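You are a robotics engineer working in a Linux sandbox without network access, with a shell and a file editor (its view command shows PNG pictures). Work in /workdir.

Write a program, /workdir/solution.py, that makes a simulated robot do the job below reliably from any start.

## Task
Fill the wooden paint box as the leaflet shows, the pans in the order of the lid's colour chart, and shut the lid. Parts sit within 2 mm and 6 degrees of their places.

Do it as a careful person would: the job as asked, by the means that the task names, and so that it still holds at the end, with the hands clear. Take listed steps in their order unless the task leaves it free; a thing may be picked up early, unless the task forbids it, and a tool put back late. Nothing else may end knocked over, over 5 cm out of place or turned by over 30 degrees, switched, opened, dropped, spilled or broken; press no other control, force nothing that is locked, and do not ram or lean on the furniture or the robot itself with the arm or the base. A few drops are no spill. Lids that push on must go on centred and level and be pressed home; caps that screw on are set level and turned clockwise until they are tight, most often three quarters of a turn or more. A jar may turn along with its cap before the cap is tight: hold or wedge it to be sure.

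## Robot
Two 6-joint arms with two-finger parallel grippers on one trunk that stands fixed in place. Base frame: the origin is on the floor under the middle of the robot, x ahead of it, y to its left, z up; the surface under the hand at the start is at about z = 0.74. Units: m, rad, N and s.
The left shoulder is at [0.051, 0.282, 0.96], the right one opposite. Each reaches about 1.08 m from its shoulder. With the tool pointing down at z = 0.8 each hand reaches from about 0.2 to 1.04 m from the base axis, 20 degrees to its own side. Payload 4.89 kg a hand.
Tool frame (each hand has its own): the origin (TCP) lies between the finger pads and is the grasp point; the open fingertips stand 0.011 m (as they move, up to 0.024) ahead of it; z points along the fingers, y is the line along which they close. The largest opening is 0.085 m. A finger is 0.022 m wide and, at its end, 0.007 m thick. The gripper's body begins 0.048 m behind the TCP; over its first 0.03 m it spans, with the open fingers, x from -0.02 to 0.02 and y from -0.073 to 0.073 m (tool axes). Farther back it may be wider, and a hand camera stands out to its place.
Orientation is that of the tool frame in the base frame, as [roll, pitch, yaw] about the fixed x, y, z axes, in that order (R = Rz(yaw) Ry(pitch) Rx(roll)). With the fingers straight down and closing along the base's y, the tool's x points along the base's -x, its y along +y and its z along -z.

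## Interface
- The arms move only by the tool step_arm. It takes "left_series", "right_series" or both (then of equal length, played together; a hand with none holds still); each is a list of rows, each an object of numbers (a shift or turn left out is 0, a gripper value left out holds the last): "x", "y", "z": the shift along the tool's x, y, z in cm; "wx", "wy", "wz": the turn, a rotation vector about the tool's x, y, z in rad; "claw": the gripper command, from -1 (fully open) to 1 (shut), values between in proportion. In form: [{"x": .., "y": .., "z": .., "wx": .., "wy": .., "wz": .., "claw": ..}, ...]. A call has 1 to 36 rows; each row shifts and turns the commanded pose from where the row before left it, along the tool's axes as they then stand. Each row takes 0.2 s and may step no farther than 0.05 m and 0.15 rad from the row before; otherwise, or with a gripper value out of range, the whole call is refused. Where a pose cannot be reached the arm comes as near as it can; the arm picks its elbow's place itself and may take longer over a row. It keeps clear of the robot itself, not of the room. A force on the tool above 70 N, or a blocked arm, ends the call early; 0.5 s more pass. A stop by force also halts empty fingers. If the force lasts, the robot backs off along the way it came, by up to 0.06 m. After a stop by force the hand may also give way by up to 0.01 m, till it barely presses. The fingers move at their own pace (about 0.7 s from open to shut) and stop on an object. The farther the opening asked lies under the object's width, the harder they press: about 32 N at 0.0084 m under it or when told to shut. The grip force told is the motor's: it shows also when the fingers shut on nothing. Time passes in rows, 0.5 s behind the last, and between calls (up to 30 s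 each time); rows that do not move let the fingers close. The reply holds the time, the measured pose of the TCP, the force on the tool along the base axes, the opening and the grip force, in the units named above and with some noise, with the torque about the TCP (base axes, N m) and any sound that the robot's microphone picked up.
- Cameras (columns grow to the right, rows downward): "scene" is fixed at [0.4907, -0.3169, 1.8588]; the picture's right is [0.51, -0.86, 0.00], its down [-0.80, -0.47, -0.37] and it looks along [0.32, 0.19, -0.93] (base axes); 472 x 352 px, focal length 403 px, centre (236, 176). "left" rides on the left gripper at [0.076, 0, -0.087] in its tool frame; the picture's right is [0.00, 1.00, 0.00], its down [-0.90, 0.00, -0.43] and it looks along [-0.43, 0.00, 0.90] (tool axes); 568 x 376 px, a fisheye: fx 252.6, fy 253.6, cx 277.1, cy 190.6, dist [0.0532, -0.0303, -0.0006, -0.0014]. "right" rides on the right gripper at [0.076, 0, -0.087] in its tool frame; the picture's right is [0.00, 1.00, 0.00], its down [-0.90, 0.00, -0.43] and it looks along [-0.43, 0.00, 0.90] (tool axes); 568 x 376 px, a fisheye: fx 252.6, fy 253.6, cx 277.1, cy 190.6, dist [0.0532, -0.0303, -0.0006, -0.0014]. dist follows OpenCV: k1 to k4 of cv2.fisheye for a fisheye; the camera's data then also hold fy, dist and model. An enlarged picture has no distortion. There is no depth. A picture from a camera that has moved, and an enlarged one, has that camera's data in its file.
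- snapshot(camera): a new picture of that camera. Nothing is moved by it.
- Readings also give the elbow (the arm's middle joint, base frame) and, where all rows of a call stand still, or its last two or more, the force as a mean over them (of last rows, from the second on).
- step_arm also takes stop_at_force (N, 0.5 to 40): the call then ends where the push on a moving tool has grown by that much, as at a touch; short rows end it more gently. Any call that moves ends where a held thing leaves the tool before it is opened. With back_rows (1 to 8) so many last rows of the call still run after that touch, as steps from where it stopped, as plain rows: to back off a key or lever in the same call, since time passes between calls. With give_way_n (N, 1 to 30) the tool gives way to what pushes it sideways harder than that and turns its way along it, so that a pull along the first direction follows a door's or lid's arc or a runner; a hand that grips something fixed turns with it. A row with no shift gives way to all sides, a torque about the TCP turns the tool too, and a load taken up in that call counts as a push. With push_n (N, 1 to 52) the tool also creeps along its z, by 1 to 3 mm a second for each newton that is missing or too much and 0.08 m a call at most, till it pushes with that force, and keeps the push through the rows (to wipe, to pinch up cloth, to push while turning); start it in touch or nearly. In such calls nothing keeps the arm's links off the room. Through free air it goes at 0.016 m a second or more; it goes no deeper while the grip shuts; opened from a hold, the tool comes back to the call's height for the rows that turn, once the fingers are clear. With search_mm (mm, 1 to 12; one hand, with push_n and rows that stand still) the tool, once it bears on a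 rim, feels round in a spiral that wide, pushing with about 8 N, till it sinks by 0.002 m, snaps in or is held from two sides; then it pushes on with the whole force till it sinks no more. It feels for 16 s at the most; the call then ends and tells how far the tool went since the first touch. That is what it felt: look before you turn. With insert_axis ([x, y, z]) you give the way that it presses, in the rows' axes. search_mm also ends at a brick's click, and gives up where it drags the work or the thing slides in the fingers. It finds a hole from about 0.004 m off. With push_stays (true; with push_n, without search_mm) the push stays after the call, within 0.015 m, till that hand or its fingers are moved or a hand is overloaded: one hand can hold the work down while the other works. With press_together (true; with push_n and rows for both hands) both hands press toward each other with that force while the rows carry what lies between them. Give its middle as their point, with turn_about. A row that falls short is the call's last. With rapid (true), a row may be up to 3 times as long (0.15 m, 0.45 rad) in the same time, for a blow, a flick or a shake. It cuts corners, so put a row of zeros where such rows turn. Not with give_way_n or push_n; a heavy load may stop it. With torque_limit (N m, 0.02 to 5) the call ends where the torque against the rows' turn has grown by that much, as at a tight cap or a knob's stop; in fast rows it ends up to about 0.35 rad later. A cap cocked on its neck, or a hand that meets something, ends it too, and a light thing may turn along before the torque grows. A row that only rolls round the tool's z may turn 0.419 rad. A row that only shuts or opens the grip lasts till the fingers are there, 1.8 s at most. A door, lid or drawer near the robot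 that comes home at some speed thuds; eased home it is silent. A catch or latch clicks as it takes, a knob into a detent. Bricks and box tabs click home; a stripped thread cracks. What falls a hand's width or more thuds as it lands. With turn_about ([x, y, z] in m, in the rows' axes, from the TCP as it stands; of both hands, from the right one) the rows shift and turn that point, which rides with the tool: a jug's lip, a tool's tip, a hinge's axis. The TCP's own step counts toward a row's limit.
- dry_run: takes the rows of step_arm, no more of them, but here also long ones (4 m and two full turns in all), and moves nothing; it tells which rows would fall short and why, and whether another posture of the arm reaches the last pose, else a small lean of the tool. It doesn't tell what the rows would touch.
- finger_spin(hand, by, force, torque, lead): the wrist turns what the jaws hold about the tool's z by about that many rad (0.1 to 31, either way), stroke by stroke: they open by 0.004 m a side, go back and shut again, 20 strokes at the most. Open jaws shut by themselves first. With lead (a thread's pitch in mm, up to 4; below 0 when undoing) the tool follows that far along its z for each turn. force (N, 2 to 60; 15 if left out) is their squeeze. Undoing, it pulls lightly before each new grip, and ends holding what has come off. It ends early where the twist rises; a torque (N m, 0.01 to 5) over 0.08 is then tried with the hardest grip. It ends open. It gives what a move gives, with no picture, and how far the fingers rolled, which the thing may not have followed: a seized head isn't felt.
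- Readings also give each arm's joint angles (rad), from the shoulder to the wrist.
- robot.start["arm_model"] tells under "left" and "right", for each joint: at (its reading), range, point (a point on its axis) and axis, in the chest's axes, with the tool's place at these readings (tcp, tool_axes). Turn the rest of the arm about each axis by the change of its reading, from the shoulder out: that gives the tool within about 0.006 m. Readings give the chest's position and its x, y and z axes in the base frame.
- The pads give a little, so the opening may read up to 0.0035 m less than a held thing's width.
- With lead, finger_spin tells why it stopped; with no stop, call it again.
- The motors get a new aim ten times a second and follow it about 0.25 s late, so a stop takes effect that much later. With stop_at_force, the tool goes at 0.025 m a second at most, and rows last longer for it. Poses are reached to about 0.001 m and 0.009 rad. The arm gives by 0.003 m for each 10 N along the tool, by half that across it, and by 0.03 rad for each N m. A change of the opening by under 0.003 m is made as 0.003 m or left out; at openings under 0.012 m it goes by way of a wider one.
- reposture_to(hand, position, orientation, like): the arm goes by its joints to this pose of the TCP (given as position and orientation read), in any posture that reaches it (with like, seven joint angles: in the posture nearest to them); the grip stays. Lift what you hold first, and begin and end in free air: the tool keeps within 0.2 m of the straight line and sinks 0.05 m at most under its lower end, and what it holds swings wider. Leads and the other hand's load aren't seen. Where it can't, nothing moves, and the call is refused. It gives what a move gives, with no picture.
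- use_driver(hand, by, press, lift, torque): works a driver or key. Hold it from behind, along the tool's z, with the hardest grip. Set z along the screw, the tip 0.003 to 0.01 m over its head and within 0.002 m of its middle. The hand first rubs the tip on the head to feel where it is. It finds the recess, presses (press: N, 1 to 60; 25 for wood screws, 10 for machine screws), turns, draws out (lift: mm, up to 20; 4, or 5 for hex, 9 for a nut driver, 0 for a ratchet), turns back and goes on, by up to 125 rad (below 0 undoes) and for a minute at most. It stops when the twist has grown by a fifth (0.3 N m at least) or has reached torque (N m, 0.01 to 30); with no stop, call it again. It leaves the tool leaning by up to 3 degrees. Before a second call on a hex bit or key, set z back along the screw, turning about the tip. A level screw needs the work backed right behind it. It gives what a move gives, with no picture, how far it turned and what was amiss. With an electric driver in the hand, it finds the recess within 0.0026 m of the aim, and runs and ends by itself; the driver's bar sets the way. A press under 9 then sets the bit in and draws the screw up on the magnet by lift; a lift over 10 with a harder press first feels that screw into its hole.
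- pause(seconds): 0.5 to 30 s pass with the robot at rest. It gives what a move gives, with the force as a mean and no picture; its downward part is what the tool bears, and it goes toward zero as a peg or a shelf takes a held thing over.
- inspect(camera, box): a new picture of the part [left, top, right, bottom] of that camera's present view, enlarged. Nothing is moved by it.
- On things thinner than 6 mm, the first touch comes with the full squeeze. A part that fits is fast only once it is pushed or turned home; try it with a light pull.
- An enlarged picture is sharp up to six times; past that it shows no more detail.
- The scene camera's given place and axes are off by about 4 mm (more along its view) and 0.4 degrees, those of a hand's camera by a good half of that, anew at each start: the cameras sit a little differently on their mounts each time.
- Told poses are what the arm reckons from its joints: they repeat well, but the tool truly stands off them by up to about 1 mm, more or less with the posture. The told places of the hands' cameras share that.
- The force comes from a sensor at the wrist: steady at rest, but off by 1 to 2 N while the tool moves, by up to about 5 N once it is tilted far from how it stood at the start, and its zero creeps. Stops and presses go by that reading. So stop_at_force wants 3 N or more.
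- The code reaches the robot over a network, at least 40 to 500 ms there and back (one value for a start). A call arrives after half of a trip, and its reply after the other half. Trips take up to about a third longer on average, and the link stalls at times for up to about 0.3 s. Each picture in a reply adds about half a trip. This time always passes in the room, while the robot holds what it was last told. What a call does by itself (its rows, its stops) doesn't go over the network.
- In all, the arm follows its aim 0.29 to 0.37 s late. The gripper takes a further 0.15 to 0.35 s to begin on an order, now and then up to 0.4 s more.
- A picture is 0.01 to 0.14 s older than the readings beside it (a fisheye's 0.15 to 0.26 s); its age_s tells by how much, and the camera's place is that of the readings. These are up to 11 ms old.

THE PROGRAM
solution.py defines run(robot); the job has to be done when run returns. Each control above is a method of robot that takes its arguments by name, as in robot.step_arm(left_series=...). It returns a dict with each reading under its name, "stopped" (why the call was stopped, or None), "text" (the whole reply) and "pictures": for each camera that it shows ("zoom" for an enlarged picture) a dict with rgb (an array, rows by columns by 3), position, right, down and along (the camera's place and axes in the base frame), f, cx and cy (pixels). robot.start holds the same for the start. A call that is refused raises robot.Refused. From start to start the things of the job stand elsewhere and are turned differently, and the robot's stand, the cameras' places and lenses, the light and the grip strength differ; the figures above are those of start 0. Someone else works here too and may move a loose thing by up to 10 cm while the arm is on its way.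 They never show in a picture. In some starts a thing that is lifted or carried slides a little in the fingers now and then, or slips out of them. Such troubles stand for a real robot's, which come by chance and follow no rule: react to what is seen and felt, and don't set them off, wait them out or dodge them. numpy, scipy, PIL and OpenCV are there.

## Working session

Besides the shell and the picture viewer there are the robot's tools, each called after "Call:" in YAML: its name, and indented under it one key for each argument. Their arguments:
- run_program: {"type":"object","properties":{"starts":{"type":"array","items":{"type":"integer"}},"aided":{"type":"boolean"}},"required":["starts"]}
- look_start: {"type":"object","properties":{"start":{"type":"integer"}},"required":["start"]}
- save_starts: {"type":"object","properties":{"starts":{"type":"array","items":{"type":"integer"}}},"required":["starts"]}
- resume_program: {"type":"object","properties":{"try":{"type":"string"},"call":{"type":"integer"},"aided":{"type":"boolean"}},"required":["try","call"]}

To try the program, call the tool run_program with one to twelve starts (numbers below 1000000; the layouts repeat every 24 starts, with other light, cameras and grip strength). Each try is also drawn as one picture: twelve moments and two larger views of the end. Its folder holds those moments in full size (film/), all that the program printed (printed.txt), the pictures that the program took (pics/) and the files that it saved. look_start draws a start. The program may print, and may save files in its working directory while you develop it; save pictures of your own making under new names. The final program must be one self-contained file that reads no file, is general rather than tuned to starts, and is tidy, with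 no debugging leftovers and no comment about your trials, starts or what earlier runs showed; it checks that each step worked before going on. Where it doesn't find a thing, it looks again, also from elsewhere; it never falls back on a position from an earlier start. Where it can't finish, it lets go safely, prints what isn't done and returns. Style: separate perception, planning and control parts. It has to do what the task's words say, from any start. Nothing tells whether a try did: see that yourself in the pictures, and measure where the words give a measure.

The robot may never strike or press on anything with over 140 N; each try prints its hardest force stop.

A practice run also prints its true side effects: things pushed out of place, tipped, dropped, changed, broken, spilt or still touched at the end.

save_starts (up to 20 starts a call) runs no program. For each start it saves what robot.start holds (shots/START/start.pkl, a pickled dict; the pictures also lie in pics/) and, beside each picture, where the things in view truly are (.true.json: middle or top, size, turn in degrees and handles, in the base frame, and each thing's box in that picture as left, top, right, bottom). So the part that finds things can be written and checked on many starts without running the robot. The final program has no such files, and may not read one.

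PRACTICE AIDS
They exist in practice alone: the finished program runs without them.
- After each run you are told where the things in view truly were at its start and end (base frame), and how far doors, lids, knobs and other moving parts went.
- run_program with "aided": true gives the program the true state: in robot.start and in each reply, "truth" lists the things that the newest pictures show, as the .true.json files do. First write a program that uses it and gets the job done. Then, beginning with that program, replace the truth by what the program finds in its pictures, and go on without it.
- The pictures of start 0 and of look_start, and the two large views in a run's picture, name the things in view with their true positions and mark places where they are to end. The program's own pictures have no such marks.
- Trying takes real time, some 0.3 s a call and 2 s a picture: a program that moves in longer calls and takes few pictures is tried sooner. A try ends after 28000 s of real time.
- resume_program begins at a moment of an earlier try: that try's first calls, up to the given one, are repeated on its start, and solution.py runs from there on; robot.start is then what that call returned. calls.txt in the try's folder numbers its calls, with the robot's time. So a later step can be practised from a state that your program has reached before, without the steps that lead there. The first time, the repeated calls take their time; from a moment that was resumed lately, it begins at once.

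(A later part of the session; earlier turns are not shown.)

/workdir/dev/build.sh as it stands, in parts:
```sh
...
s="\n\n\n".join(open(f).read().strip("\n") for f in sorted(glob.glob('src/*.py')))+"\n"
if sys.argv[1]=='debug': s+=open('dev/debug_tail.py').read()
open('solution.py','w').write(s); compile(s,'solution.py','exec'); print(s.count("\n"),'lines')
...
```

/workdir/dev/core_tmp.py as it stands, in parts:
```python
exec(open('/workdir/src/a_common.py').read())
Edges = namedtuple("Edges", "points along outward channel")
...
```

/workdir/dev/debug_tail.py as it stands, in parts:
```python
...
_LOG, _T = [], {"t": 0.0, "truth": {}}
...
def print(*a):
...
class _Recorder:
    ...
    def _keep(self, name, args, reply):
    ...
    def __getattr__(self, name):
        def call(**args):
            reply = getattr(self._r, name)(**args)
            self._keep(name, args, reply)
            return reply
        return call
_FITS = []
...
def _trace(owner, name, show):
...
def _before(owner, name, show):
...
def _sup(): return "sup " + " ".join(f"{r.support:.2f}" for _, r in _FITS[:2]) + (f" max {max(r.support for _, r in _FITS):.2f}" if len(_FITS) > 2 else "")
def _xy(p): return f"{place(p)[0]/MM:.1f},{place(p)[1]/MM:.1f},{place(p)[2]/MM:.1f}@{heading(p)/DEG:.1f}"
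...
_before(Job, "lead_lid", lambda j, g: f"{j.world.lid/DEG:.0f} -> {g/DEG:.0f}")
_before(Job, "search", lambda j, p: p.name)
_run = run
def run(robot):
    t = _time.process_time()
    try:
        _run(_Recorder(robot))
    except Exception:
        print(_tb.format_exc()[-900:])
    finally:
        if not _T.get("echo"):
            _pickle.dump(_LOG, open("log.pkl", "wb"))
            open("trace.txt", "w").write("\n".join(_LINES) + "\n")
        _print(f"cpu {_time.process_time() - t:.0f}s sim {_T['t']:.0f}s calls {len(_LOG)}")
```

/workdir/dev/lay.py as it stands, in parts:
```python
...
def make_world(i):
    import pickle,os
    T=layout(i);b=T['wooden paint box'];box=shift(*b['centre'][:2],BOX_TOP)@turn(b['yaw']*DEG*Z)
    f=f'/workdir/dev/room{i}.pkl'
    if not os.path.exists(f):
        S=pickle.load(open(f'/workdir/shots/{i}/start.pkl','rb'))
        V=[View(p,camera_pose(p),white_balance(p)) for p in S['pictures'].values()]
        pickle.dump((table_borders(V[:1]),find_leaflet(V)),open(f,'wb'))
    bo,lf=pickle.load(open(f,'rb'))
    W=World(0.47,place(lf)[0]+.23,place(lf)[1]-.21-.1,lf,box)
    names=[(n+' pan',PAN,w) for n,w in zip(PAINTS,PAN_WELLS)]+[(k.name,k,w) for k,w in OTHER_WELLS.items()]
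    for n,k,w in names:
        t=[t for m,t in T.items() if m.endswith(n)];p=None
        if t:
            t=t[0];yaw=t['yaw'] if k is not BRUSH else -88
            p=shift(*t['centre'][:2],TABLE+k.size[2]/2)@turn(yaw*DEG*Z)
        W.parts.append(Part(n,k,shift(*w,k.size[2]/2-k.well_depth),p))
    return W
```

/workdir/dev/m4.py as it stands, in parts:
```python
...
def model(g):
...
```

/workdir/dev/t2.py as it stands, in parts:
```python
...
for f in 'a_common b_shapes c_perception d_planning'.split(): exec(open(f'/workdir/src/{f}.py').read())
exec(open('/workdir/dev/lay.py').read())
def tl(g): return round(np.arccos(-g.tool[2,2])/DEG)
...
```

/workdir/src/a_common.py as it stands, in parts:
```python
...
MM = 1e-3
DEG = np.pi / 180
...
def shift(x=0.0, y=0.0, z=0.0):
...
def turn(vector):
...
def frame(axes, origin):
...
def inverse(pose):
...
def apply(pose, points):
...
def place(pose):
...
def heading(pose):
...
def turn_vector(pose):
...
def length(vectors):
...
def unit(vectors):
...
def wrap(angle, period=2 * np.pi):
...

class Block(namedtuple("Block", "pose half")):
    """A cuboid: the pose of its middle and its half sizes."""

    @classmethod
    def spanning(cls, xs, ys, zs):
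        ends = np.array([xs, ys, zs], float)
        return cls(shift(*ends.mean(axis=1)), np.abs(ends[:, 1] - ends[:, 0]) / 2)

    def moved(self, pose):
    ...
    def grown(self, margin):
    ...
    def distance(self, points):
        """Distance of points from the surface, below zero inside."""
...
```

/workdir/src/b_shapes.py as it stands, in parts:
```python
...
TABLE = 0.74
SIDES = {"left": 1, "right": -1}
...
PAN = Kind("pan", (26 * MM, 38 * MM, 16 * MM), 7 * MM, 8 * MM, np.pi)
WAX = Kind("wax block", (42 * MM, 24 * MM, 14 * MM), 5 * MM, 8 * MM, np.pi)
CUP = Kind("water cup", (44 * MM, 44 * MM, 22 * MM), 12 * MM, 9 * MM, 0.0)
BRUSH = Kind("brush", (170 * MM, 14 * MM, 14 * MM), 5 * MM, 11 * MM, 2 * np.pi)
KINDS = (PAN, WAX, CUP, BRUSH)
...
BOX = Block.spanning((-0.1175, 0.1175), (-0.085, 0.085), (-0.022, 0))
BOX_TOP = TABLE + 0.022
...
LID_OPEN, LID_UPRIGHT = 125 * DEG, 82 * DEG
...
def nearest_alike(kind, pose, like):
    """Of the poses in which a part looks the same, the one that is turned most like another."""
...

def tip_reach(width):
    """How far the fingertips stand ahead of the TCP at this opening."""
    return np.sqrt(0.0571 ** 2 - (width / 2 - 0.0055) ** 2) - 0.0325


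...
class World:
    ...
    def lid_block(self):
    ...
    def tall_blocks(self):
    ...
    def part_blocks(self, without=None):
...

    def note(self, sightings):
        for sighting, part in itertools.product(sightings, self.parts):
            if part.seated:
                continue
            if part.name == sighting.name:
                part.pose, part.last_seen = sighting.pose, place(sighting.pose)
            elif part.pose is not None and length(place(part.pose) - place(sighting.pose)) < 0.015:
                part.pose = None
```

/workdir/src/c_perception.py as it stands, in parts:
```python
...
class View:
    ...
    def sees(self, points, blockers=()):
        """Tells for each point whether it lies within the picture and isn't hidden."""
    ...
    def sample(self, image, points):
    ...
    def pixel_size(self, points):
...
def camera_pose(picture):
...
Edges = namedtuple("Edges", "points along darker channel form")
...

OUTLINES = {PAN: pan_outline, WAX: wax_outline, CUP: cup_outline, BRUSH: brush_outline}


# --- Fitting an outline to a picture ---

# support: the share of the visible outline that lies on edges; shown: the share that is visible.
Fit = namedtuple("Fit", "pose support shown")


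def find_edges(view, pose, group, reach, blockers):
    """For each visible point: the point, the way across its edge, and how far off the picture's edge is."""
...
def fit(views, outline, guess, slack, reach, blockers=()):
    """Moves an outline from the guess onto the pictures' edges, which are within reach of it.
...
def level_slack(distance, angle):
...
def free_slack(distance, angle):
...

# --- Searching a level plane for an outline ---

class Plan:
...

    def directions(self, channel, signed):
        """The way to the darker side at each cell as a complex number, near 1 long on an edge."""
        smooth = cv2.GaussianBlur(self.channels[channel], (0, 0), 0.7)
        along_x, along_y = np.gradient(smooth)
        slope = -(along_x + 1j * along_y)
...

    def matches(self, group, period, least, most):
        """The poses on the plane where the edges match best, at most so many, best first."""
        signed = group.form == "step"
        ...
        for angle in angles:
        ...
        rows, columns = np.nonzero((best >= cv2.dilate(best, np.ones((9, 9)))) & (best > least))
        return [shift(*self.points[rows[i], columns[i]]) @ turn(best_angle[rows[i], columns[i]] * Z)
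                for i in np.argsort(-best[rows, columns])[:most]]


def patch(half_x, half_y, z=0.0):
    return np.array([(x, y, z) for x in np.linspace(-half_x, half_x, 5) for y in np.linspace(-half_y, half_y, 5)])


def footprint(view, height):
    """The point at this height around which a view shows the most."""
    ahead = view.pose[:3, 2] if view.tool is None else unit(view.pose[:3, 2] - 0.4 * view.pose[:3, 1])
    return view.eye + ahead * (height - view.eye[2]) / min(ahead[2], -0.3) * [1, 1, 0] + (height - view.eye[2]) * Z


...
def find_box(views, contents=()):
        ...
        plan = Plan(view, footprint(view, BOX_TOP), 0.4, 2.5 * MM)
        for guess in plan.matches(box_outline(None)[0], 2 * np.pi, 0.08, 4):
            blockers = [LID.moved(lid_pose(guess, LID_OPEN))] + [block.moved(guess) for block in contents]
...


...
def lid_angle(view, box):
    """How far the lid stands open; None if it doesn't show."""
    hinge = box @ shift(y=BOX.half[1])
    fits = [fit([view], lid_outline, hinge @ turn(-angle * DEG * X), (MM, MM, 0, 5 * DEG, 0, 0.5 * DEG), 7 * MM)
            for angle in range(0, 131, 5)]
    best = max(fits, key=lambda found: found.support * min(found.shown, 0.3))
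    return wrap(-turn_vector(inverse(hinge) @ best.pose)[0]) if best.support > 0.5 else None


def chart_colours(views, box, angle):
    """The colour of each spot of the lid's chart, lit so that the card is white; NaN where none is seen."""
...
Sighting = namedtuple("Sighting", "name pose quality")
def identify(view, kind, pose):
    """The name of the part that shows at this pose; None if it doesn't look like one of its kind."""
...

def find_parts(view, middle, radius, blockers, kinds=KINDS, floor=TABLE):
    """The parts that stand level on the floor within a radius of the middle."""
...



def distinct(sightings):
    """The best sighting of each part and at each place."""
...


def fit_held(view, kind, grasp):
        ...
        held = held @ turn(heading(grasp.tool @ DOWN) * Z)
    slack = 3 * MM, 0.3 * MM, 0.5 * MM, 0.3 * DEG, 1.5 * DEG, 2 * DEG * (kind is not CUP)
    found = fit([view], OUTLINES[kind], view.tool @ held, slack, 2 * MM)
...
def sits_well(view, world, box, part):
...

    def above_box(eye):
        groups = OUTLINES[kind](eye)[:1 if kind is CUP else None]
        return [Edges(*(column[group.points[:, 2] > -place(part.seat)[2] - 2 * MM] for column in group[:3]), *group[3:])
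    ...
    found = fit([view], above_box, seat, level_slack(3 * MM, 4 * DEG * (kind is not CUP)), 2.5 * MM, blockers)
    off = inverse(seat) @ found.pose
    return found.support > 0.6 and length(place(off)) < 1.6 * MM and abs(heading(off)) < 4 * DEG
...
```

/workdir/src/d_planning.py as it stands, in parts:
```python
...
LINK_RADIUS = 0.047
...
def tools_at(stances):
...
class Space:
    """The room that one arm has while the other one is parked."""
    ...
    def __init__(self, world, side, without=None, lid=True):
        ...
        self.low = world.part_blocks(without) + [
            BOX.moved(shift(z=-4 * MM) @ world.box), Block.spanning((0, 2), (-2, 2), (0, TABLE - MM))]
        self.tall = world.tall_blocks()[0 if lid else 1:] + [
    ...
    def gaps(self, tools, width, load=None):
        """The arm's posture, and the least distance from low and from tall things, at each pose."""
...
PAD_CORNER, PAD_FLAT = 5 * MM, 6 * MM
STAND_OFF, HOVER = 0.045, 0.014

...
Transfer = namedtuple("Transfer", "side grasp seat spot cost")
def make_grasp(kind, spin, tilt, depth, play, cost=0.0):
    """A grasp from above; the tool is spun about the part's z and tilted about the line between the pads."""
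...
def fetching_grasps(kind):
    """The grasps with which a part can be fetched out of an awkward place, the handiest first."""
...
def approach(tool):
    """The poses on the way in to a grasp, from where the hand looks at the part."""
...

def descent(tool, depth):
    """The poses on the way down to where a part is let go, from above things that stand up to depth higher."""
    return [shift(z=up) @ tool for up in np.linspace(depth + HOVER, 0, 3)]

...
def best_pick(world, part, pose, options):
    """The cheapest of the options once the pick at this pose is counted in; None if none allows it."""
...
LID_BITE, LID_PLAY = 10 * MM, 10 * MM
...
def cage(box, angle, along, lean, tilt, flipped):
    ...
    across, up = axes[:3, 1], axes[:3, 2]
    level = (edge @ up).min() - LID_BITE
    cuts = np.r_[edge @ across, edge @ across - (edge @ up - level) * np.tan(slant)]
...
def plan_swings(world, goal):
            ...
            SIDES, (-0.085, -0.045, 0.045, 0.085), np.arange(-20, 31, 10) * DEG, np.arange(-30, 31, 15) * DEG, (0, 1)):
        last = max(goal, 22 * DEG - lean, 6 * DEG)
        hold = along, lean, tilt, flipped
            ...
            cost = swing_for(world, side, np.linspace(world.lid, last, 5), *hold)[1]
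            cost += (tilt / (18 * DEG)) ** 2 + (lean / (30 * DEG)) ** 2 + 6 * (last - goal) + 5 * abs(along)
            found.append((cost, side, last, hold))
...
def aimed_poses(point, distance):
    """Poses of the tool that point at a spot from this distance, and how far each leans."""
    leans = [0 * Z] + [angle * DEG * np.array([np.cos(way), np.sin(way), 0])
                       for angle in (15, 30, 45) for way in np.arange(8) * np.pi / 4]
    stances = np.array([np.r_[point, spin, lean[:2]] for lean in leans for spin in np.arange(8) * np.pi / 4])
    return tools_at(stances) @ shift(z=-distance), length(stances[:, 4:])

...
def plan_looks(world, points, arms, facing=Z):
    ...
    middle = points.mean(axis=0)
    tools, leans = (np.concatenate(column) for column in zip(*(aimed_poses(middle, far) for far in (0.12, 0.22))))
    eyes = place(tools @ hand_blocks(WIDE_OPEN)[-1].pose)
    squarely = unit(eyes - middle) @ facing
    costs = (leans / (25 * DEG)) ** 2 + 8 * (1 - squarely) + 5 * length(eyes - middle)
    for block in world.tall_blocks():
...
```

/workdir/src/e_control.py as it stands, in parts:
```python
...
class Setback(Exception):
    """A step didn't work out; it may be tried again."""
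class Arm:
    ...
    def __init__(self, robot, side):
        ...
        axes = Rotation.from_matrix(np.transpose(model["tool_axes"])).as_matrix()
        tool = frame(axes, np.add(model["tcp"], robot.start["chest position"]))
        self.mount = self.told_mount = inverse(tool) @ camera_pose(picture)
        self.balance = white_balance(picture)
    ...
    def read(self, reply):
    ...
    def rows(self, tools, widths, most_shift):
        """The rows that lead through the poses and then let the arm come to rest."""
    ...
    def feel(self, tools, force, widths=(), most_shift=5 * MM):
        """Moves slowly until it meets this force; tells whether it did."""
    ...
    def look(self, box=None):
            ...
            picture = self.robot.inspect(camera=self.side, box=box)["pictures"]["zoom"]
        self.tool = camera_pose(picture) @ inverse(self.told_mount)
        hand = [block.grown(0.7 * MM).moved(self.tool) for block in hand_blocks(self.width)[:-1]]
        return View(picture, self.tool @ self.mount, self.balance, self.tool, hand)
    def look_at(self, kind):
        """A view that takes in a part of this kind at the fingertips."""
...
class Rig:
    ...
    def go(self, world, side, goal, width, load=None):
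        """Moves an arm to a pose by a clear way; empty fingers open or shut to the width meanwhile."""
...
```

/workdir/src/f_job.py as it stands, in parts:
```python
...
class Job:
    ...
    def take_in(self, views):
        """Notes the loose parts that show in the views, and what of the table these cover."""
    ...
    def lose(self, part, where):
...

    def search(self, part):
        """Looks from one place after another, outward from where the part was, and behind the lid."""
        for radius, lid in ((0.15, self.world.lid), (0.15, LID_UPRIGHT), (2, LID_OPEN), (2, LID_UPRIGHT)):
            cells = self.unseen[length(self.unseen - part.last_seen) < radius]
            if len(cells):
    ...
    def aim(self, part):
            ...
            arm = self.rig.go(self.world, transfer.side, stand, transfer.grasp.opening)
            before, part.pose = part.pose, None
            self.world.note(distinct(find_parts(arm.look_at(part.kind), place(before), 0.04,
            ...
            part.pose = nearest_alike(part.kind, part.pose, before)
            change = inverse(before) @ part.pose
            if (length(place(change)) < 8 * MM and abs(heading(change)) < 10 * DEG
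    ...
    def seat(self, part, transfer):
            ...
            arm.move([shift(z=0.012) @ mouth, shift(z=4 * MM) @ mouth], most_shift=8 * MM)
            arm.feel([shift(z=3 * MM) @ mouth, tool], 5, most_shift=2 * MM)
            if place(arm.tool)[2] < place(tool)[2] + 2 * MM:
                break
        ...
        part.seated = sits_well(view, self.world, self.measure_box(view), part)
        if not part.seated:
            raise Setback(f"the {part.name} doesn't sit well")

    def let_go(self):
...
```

View /workdir/view/m.png

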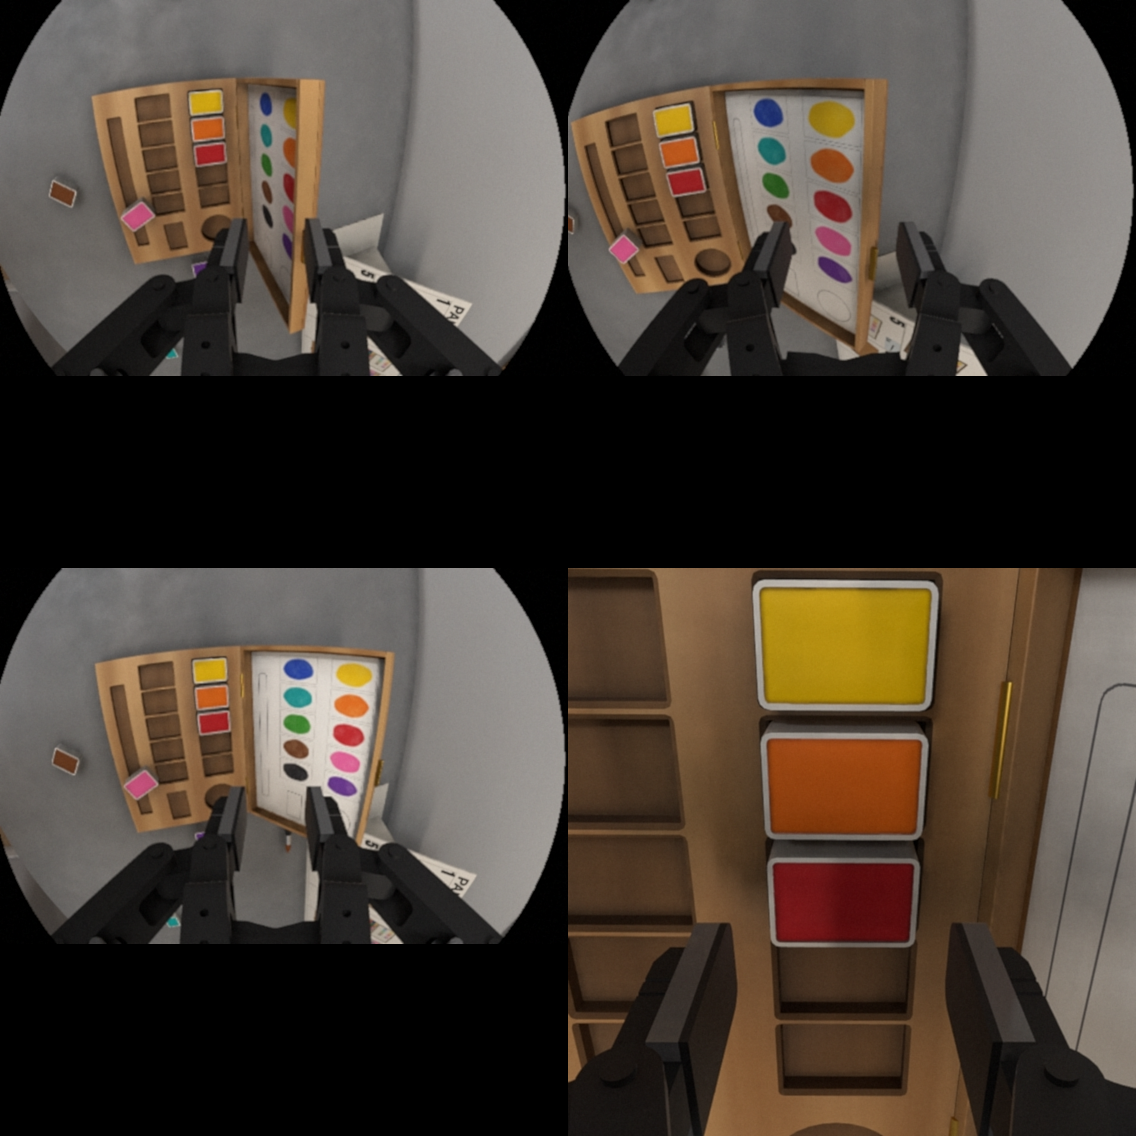

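```bash
cd /workdir; cat > dev/ed.py <<'E'
class Ed:
    def __init__(s,p): s.p='/workdir/'+p; s.s=open(s.p).read()
    def __enter__(s): return s
    def __exit__(s,t,*a):
        if t is None: open(s.p,'w').write(s.s)
    def rep(s,a,b,n=1):
        assert s.s.count(a)>=1 and (n==0 or s.s.count(a)==n),(s.s.count(a),a)
        s.s=s.s.replace(a,b)
    def span(s,a,b,new):
        i=s.s.index(a); j=s.s.index(b,i+1) if b else len(s.s)
        s.s=s.s[:i]+new+s.s[j:]
E
python3 - <<'E'
import sys;sys.path.insert(0,'dev');from ed import Ed
with Ed('src/a_common.py') as e:
    e.rep('''class Block(''','''def leans(*degrees):
    """Turns that tip the vertical by each of these angles to eight sides, after the one that doesn't."""
    ways = np.arange(8) * np.pi / 4
    return [0 * Z] + [angle * DEG * np.array([np.cos(way), np.sin(way), 0]) for angle in degrees for way in ways]


class Block(''')
with Ed('src/c_perception.py') as e:
    e.span('# --- Searching a level plane','    def directions','''# --- Searching a plane for an outline ---

class Plan:
    """A picture redrawn on a square of a plane, as if seen from straight above that."""

    def __init__(self, view, plane, radius, cell, blockers=()):
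        self.plane, self.cell = plane, cell
        count = cv2.getOptimalDFTSize(int(2 * radius / cell))
        steps = (np.arange(count) - count / 2) * cell
        self.points = apply(plane, steps[:, None, None] * X + steps[None, :, None] * Y)
        coarse = view.sees(self.points[1::3, 1::3], blockers).astype(np.float32)
        self.seen = cv2.resize(coarse, (count, count)) > 0.9
        blur = 0.4 * cell / view.pixel_size(place(plane)) + 0.01
        stack = cv2.GaussianBlur(np.dstack(list(view.channels.values())), (0, 0), blur)
        self.channels = dict(zip(view.channels, cv2.split(view.sample(stack, self.points))))

''')
    e.rep('"""The poses on the plane where the edges match best, at most so many, best first."""','"""The scores and poses of the edges\' best matches on the plane, at most so many."""')
    e.span('        return [shift(*self.points[rows[i]','def patch','''        cells = sorted(zip(rows, columns), key=lambda cell: -best[cell])[:most]
        return [(best[cell], frame(self.plane[:3, :3], self.points[cell]) @ turn(best_angle[cell] * Z))
                for cell in cells]


''')
    e.rep('''    """The point at this height around which a view shows the most."""''','''    """The level plane at this height, centred where the view shows the most of it."""''')
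    e.rep('''    return view.eye + ahead * (height - view.eye[2]) / min(ahead[2], -0.3) * [1, 1, 0] + (height - view.eye[2]) * Z''',
          '''    x, y, _ = view.eye + ahead * (height - view.eye[2]) / min(ahead[2], -0.3)
    return shift(x, y, height)''')
    e.rep('for guess in plan.matches','for _, guess in plan.matches')
    e.rep('''key=lambda found: found.support * min(found.shown, 0.3))
    return wrap(-turn_vector(inverse(hinge) @ best.pose)[0]) if best.support > 0.5 else None''','''key=lambda found: found.support * min(found.shown / 0.3, 1) + 0.2 * opening(found))
    return opening(best) if best.support > 0.5 else None''')
    e.rep('''    """How far the lid stands open; None if it doesn't show."""
    hinge = box @ shift(y=BOX.half[1])
''','''    """How far the lid stands open; None if it doesn't show.

    The box has the outline of a shut lid, so of angles that fit alike the wider one counts.
    """
    def opening(found):
        return -turn_vector(inverse(hinge) @ found.pose)[0]

    hinge = box @ shift(y=BOX.half[1])
''')
    e.span('def find_parts','def distinct','''def matches_on(view, kind, floor, radius, blockers, most):
    """The scores and poses of what looks like a part of this kind standing on a plane."""
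    group = OUTLINES[kind](10 * Z)[0]
    rise = group.points[:, 2].mean()
    cell = np.clip(view.pixel_size(place(floor)), MM, 1.5 * MM) * (1.7 if kind is BRUSH else 1)
    plan = Plan(view, floor @ shift(z=kind.size[2] / 2 + rise), radius + kind.size[0] / 2, cell, blockers)
    return [(score, pose @ shift(z=-rise)) for score, pose in plan.matches(group, kind.period, 0.3, most)]


def find_parts(view, floor, radius, blockers, kinds=KINDS):
    """The parts that stand on a plane within a radius of its origin."""
    sightings = []
    for kind in kinds:
        slack = level_slack(4 * MM, 8 * DEG * (kind is not CUP))
        for _, guess in matches_on(view, kind, floor, radius, blockers, 14 if kind is PAN else 4):
            found = fit([view], OUTLINES[kind], guess, slack, 2.5 * MM, blockers)
            name = identify(view, kind, found.pose) if found.support > 0.55 and found.shown > 0.6 else None
            if name:
                quality = found.support ** 2 * found.shown / (view.pixel_size(place(found.pose)) + MM)
                sightings.append(Sighting(name, found.pose, quality))
    return sightings


def find_fallen(views, world, part):
    """The pose of a part that lies askew or on other things near where it was last seen; None if it doesn't show.

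    The views have to be from several sides.
    """
    kind, blockers, guesses = part.kind, world.tall_blocks(), []
    tilts = leans(8) if kind is BRUSH else leans(15, 30, 45)
    for view, lean, height in itertools.product(views, tilts, (-0.015, 0, 0.015, 0.03, 0.045)):
        floor = shift(*part.last_seen[:2], TABLE) @ turn(lean) @ shift(z=height)
        if unit(view.eye - place(floor)) @ floor[:3, 2] > 0.6:
            guesses += [(score, pose) for score, pose in matches_on(view, kind, floor, 0.07, blockers, 8)
                        if 0 < place(pose)[2] - TABLE < 0.055 and identify(view, kind, pose) == part.name]
    slack = np.array(free_slack(8 * MM, 12 * DEG)) * [1, 1, 1, kind is not BRUSH, 1, kind is not CUP]
    blockers += [block.grown(-MM) for block in world.part_blocks(part)]
    fits = []
    for _, guess in sorted(guesses, key=lambda guess: -guess[0])[:40]:
        facing = [view for view in views if unit(view.eye - place(guess)) @ guess[:3, 2] > 0.3]
        if len(facing) > 1:
            found = fit(facing, upper_outline(kind), guess, slack, 5 * MM, blockers)
            if found.shown > 0.5 and any(identify(view, kind, found.pose) == part.name for view in facing):
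                fits.append(found)
    best = max(fits, key=lambda found: found.support, default=Fit(None, 0, 0))
    return best.pose if best.support > 0.6 else None


''')
    e.rep('''BRUSH: brush_outline}
''','''BRUSH: brush_outline}


def upper_outline(kind):
    """A part's outline without its foot, which a well would hide."""
    def outline(eye):
        return [Edges(*(column[group.points[:, 2] > 0] for column in group[:3]), *group[3:])
                for group in OUTLINES[kind](eye)]
    return outline if kind in (PAN, WAX) else OUTLINES[kind]
''')
    e.span('''
    def above_box''','    off = inverse(seat)','''    slack = level_slack(3 * MM, 4 * DEG * (kind is not CUP))
    found = fit([view], upper_outline(kind), seat, slack, 2.5 * MM, blockers)
''')
    e.rep('slack = 3 * MM, 0.3 * MM, 0.5 * MM, 0.3 * DEG, 1.5 * DEG','slack = 3 * MM, 0.3 * MM, MM, 0.3 * DEG, 1.5 * DEG')
with Ed('src/d_planning.py') as e:
    e.rep('BOX.moved(shift(z=-4 * MM) @ world.box)','BOX.moved(shift(z=-MM) @ world.box)')
    e.rep('''on the way down to where a part is let go, from above things that stand up to depth higher."""
    return [shift(z=up) @ tool for up in np.linspace(depth + HOVER, 0, 3)]''','''on the way down to where a part of this height may be let go."""
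    return [shift(z=up) @ tool for up in np.linspace(height + HOVER, MOST_DROP, 3)]''')
    e.rep('def descent(tool, depth)','def descent(tool, height)')
    e.rep('STAND_OFF, HOVER = 0.045, 0.014','STAND_OFF, HOVER, MOST_DROP = 0.045, 0.014, 0.003')
    e.rep('level = (edge @ up).min() - LID_BITE','level = (edge @ up).min() - LID_BITE - 0.7 * LID_PLAY * abs(np.tan(slant))')
    e.rep('last = max(goal, 22 * DEG - lean, 6 * DEG)','last = max(goal, 30 * DEG - lean, 10 * DEG)')
    e.rep('''cost += (tilt / (18 * DEG)) ** 2 + (lean / (30 * DEG)) ** 2 + 6 * (last - goal) + 5 * abs(along)''',
          '''slant = max(world.lid, last) - np.pi / 2 + lean
            cost += (tilt / (18 * DEG)) ** 2 + (slant / (35 * DEG)) ** 2 + 3 * (last - goal) + 5 * abs(along)''')
    e.span('    leans = [0 * Z] +','    return tools_at(stances) @','''    stances = np.array([np.r_[point, spin * DEG, lean[:2]] for lean in leans(15, 30, 45) for spin in range(0, 360, 45)])
''')
    e.rep('tools, leans = ','tools, slants = ',2);e.rep('(leans / (2','(slants / (2',2)
with Ed('src/e_control.py') as e:
    e.rep('''        tool = frame(axes, np.add(model["tcp"], robot.start["chest position"]))
''','''        tool = frame(axes, robot.start[f"{side}_position"])
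''')
    e.rep('''        self.tool = camera_pose(picture) @ inverse(self.told_mount)
''','''        self.tool = frame((camera_pose(picture) @ inverse(self.told_mount))[:3, :3], place(self.tool))
''')
with Ed('src/f_job.py') as e:
    e.span('            before, part.pose = part.pose, None','            change = inverse','''            before = part.pose
            sightings = find_parts(arm.look_at(part.kind), before @ shift(z=-part.kind.size[2] / 2), 0.04,
                                   self.world.tall_blocks(), [part.kind])
            found = [sighting.pose for sighting in distinct(sightings) if sighting.name == part.name]
            if not found:
                self.lose(part, place(before))
                raise Setback(f"the {part.name} isn't where it was")
            part.pose = nearest_alike(part.kind, found[0], before)
''')
    e.rep('''            arm.feel([shift(z=3 * MM) @ mouth, tool], 5, most_shift=2 * MM)
''','''            if arm.feel([shift(z=3 * MM) @ mouth, tool], 8, most_shift=2 * MM):
                arm.feel([shift(z=place(tool)[2] - place(arm.tool)[2]) @ arm.tool], 12, most_shift=1.5 * MM)
''')
    e.rep('''        for radius, lid in ((0.15, self.world.lid), (0.15, LID_UPRIGHT), (2, LID_OPEN), (2, LID_UPRIGHT)):
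''','''        if self.look_around(part):
            return
        for radius, lid in ((0.15, self.world.lid), (0.15, LID_UPRIGHT), (2, LID_OPEN), (2, LID_UPRIGHT)):
''')
    e.rep('''    def search(self, part):''','''    def look_around(self, part):
        """Looks from three sides at where a part was last; tells whether it shows there, however it lies."""
        spot, views = np.r_[part.last_seen[:2], BOX_TOP] + patch(0.01, 0.01), []
        for way in heading(self.rig.arm.tool) + np.array([0, 120, 240]) * DEG:
            view = self.look_at(spot, unit(np.array([np.cos(way), np.sin(way), 1.4])))
            if view:
                views.append(view)
                self.take_in([view])
        pose = find_fallen(views, self.world, part)
        if pose is not None and not (part.pose is not None and lies_flat(part.kind, pose)):
            part.pose, part.seated = pose, self.world.in_well(part, pose)
        return part.pose is not None

    def search(self, part):''')
    e.rep('''        if not part.seated:
            raise''','''        if not part.seated:
            self.lose(part, place(part.pose))
            raise''')
with Ed('src/b_shapes.py') as e:
    e.rep('''def tip_reach(''','''def lies_flat(kind, pose):
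    """Tells whether a part at this pose stands level on the table."""
    return abs(place(pose)[2] - TABLE - kind.size[2] / 2) < 4 * MM and pose[2, 2] > np.cos(8 * DEG)


def tip_reach(''')
    e.rep('''    def note(self''','''    def in_well(self, part, pose):
        seat = self.box @ part.seat
        off = inverse(seat) @ nearest_alike(part.kind, pose, seat)
        return length(place(off) / [1, 1, 1.5]) < 1.8 * MM and length(turn_vector(off)) < 5 * DEG

    def note(self''')
with Ed('dev/lay.py') as e: e.rep('k.well_depth),p))','k.well_depth),None,p))')
with Ed('dev/debug_tail.py') as e:
    e.rep('''            self._keep(name, args, reply)
''','''            self._keep(name, args, reply)
            if _T["t"] > 900 or _T.get("search") and len(_LOG) > _T["search"] + 45: raise RuntimeError("debug abort")
''')
    e.rep('''_before(Job, "search", lambda j, p: p.name)''','''_before(Job, "search", lambda j, p: _T.update(search=len(_LOG)) or f"{p.name} {p.last_seen.round(3)}")
_trace(Job, "search", lambda r, j, p: _T.update(search=0) or _xy(p.pose))
_trace(_G, "find_fallen", lambda r, *a: (_sup() if _FITS else "") + (" None" if r is None else f" {_xy(r)} tilt {np.arccos(r[2,2])/DEG:.0f}"))''')
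    e.rep("print(_tb.format_exc()[-900:])","print(_tb.format_exc()[-25 if 'debug abort' in _tb.format_exc() else -700:])")
E
dev/build.sh debug; export OMP_NUM_THREADS=1 OPENBLAS_NUM_THREADS=1; python3 - <<'E'
for f in 'a_common b_shapes c_perception d_planning'.split(): exec(open(f'/workdir/src/{f}.py').read())
exec(open('/workdir/dev/lay.py').read())
np.set_printoptions(precision=3,suppress=True,linewidth=200)
W=make_world(1);p=W.parts[2];print(place(W.box),heading(W.box)/DEG,place(W.leaflet),heading(W.leaflet)/DEG,place(p.pose),apply(inverse(W.box),place(p.pose)),heading(inverse(W.box)@p.pose)/DEG)
for lid in (82,75,70):
  W.lid=lid*DEG
  o=[Transfer(side, grasp, None, None, grasp.cost) for side in SIDES for grasp in fetching_grasps(p.kind)]
  b=best_pick(W,p,p.pose,o);print(lid,b and (b.side,b.cost,b.grasp.width))
  for side in SIDES:
    S=Space(W,side,p);R=[]
    for g in fetching_grasps(PAN):
        arm,low,tall=S.gaps(np.array(approach(p.pose@g.tool)),g.opening)
        if arm.reached.all():R.append((round(min(low.min(),tall.min())*1000,1),round(low.min()*1000,1),round(np.arccos(-g.tool[2,2])/DEG),round(g.width*1000)))
    print(side,len(R),sorted(R)[-3:])
E
```

```text
1866 lines
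[ 0.803 -0.18   0.762] -87.0 [ 0.968 -0.492  0.74 ] 0.0 [ 1.009 -0.075  0.748] [-0.094  0.211 -0.014] 3.999999999999993
82 None
left 0 []
right 78 [(np.float64(-10.9), np.float64(7.8), 38, 42), (np.float64(-10.5), np.float64(12.9), 38, 42), (np.float64(-10.5), np.float64(12.9), 38, 42)]
75 None
left 0 []
right 78 [(np.float64(-8.5), np.float64(7.1), 45, 42), (np.float64(-8.5), np.float64(7.9), 45, 42), (np.float64(-8.5), np.float64(7.9), 45, 42)]
70 None
left 0 []
right 78 [(np.float64(-20.1), np.float64(7.1), 45, 42), (np.float64(-20.1), np.float64(7.9), 45, 42), (np.float64(-20.1), np.float64(7.9), 45, 42)]
```

```bash
cd /workdir; export OMP_NUM_THREADS=1 OPENBLAS_NUM_THREADS=1; python3 - <<'E'
for f in 'a_common b_shapes c_perception d_planning'.split(): exec(open(f'/workdir/src/{f}.py').read())
exec(open('/workdir/dev/lay.py').read())
np.set_printoptions(precision=3,suppress=True,linewidth=200)
W=make_world(1);p=W.parts[2]
print([(q.name,apply(inverse(W.box),place(q.pose))[:2]) for q in W.parts if length(place(q.pose)-place(p.pose))<.2])
for lid in (125,82,72):
  W.lid=lid*DEG
  for side in SIDES:
    S=Space(W,side,p)
    for spin in (60,75,90,105,120,255,270,285):
      o=[]
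      for tilt in (15,20,25,30,35,40,45,52,60):
       for sg in (1,-1):
        g=make_grasp(PAN,spin*DEG,sg*tilt*DEG,.011,.003)
        arm,low,tall=S.gaps(np.array(approach(p.pose@g.tool)),g.opening)
        if arm.bend.min()>0.1:o.append(f"{sg*tilt}:b{arm.bend.min():.2f},r{arm.roll[0]:.1f},g{tall.min()*1000:.0f}/{(W.lid_block().distance(arm.links).min()-LINK_RADIUS)*1000:.0f}")
      if o and (lid==82 or spin in (60,90,120)):print(lid,side,spin,' '.join(o))
E
```

```text
[('red pan', array([-0.094,  0.211]))]
125 left 60 45:b0.22,r0.0,g-8/29 52:b0.35,r0.0,g-8/34 60:b0.38,r0.0,g-8/36
125 right 60 35:b0.28,r0.6,g-8/18 40:b0.38,r0.6,g-8/24 45:b0.43,r0.6,g-8/29 52:b0.46,r0.6,g-8/34 60:b0.40,r0.5,g-8/36
125 right 90 25:b0.38,r0.1,g-8/10 30:b0.55,r0.1,g-8/17 35:b0.66,r0.1,g-8/24 40:b0.73,r0.1,g-8/29 45:b0.79,r0.1,g-8/33 52:b0.83,r0.1,g-8/36 60:b0.84,r0.1,g-8/36
125 right 120 25:b0.37,r-0.5,g-8/-3 30:b0.54,r-0.4,g-8/3 35:b0.65,r-0.4,g-8/8 40:b0.73,r-0.4,g-8/11 45:b0.79,r-0.4,g-8/13 52:b0.83,r-0.4,g-8/14 60:b0.83,r-0.3,g-8/12
82 left 60 45:b0.22,r0.0,g-11/-11 52:b0.35,r0.0,g-8/-5 60:b0.38,r0.0,g-8/2
82 left 75 52:b0.11,r-0.2,g-39/-39 60:b0.13,r-0.1,g-23/-23
82 left 255 -52:b0.11,r3.0,g-39/-39 -60:b0.13,r3.0,g-23/-23
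82 right 60 35:b0.28,r0.6,g-17/-17 40:b0.38,r0.6,g-12/-12 45:b0.43,r0.6,g-11/-11 52:b0.46,r0.6,g-8/-5 60:b0.40,r0.5,g-8/2
82 right 75 25:b0.21,r0.4,g-23/-23 30:b0.42,r0.4,g-20/-20 35:b0.54,r0.4,g-38/-38 40:b0.62,r0.3,g-45/-45 45:b0.67,r0.3,g-45/-45 52:b0.70,r0.3,g-39/-39 60:b0.69,r0.3,g-23/-23
82 right 90 25:b0.38,r0.1,g-19/-19 30:b0.55,r0.1,g-21/-21 35:b0.66,r0.1,g-40/-40 40:b0.73,r0.1,g-54/-54 45:b0.79,r0.1,g-55/-55 52:b0.83,r0.1,g-39/-39 60:b0.84,r0.1,g-21/-21
82 right 105 25:b0.42,r-0.2,g-20/-20 30:b0.58,r-0.2,g-16/-16 35:b0.69,r-0.2,g-33/-33 40:b0.77,r-0.2,g-49/-49 45:b0.82,r-0.2,g-55/-55 52:b0.87,r-0.1,g-47/-47 60:b0.88,r-0.1,g-30/-30
82 right 120 25:b0.37,r-0.5,g-21/-21 30:b0.54,r-0.4,g-24/-24 35:b0.65,r-0.4,g-28/-28 40:b0.73,r-0.4,g-39/-39 45:b0.79,r-0.4,g-53/-53 52:b0.83,r-0.4,g-55/-55 60:b0.83,r-0.3,g-49/-49
82 right 255 -25:b0.21,r-2.8,g-23/-23 -30:b0.42,r-2.8,g-20/-20 -35:b0.54,r-2.8,g-38/-38 -40:b0.62,r-2.8,g-45/-45 -45:b0.67,r-2.8,g-45/-45 -52:b0.70,r-2.8,g-39/-39 -60:b0.69,r-2.9,g-23/-23
82 right 270 -25:b0.38,r-3.0,g-19/-19 -30:b0.55,r-3.0,g-21/-21 -35:b0.66,r-3.0,g-40/-40 -40:b0.73,r-3.1,g-54/-54 -45:b0.79,r-3.1,g-55/-55 -52:b0.83,r-3.1,g-39/-39 -60:b0.84,r-3.1,g-21/-21
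82 right 285 -25:b0.42,r3.0,g-20/-20 -30:b0.58,r3.0,g-16/-16 -35:b0.69,r3.0,g-33/-33 -40:b0.77,r3.0,g-49/-49 -45:b0.82,r3.0,g-55/-55 -52:b0.87,r3.0,g-47/-47 -60:b0.88,r3.0,g-30/-30
72 left 60 45:b0.22,r0.0,g-2/-2 52:b0.35,r0.0,g-7/-4 60:b0.38,r0.0,g-8/2
72 right 60 35:b0.28,r0.6,g-46/-46 40:b0.38,r0.6,g-30/-30 45:b0.43,r0.6,g-15/-15 52:b0.46,r0.6,g-7/-4 60:b0.40,r0.5,g-8/2
72 right 90 25:b0.38,r0.1,g-27/-27 30:b0.55,r0.1,g-37/-37 35:b0.66,r0.1,g-24/-24 40:b0.73,r0.1,g-34/-34 45:b0.79,r0.1,g-53/-53 52:b0.83,r0.1,g-53/-53 60:b0.84,r0.1,g-37/-37
72 right 120 25:b0.37,r-0.5,g-26/-26 30:b0.54,r-0.4,g-37/-37 35:b0.65,r-0.4,g-39/-39 40:b0.73,r-0.4,g-42/-42 45:b0.79,r-0.4,g-48/-48 52:b0.83,r-0.4,g-54/-54 60:b0.83,r-0.3,g-54/-54
```

```bash
cd /workdir; export OMP_NUM_THREADS=1 OPENBLAS_NUM_THREADS=1; python3 - <<'E'
for f in 'a_common b_shapes c_perception d_planning'.split(): exec(open(f'/workdir/src/{f}.py').read())
exec(open('/workdir/dev/lay.py').read())
np.set_printoptions(precision=3,suppress=True,linewidth=200)
W=make_world(1);p=W.parts[2]
for lid in (82,74):
  W.lid=lid*DEG
  for side in ['left']:
    S=Space(W,side,p)
    for spin in (30,37,45,52,60):
      o=[]
      for tilt in (45,50,55,60):
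        g=make_grasp(PAN,spin*DEG,tilt*DEG,.011,.003)
        arm,low,tall=S.gaps(np.array(approach(p.pose@g.tool)),g.opening)
        o.append(f"{tilt}:b{arm.bend.min():.2f},l{low.min()*1000:.0f},g{tall.min()*1000:.0f}/{(W.lid_block().distance(arm.links).min()-LINK_RADIUS)*1000:.0f},z{(arm.links[...,2].min()-TABLE-LINK_RADIUS)*1000:.0f}")
      print(lid,side,spin,' '.join(o))
E
```

```text
82 left 30 45:b0.00,l7,g13/54,z74 50:b0.00,l7,g11/59,z49 55:b0.08,l-4,g11/64,z24 60:b0.00,l-14,g11/69,z-2
82 left 37 45:b0.00,l7,g4/40,z69 50:b0.23,l7,g2/44,z45 55:b0.28,l-4,g4/49,z20 60:b0.27,l-14,g1/54,z-6
82 left 45 45:b0.21,l7,g-6/22,z65 50:b0.32,l7,g-8/26,z41 55:b0.36,l-3,g-6/31,z17 60:b0.37,l-14,g-8/37,z-8
82 left 52 45:b0.24,l7,g-8/7,z63 50:b0.35,l7,g-8/11,z39 55:b0.39,l-3,g-7/16,z15 60:b0.40,l-14,g-8/21,z-10
82 left 60 45:b0.22,l7,g-11/-11,z62 50:b0.33,l7,g-7/-7,z39 55:b0.38,l-3,g-8/-2,z14 60:b0.38,l-14,g-8/2,z-10
74 left 30 45:b0.00,l7,g20/63,z74 50:b0.00,l7,g16/66,z49 55:b0.08,l-4,g14/69,z24 60:b0.00,l-14,g13/72,z-2
74 left 37 45:b0.00,l7,g11/48,z69 50:b0.23,l7,g8/50,z45 55:b0.28,l-4,g5/53,z20 60:b0.27,l-14,g4/56,z-6
74 left 45 45:b0.21,l7,g3/30,z65 50:b0.32,l7,g-1/31,z41 55:b0.36,l-3,g-5/34,z17 60:b0.37,l-14,g-5/38,z-8
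74 left 52 45:b0.24,l7,g2/14,z63 50:b0.35,l7,g-6/14,z39 55:b0.39,l-3,g-7/17,z15 60:b0.40,l-14,g-8/21,z-10
74 left 60 45:b0.22,l7,g-5/-5,z62 50:b0.33,l7,g-6/-5,z39 55:b0.38,l-3,g-6/-2,z14 60:b0.38,l-14,g-8/2,z-10
```

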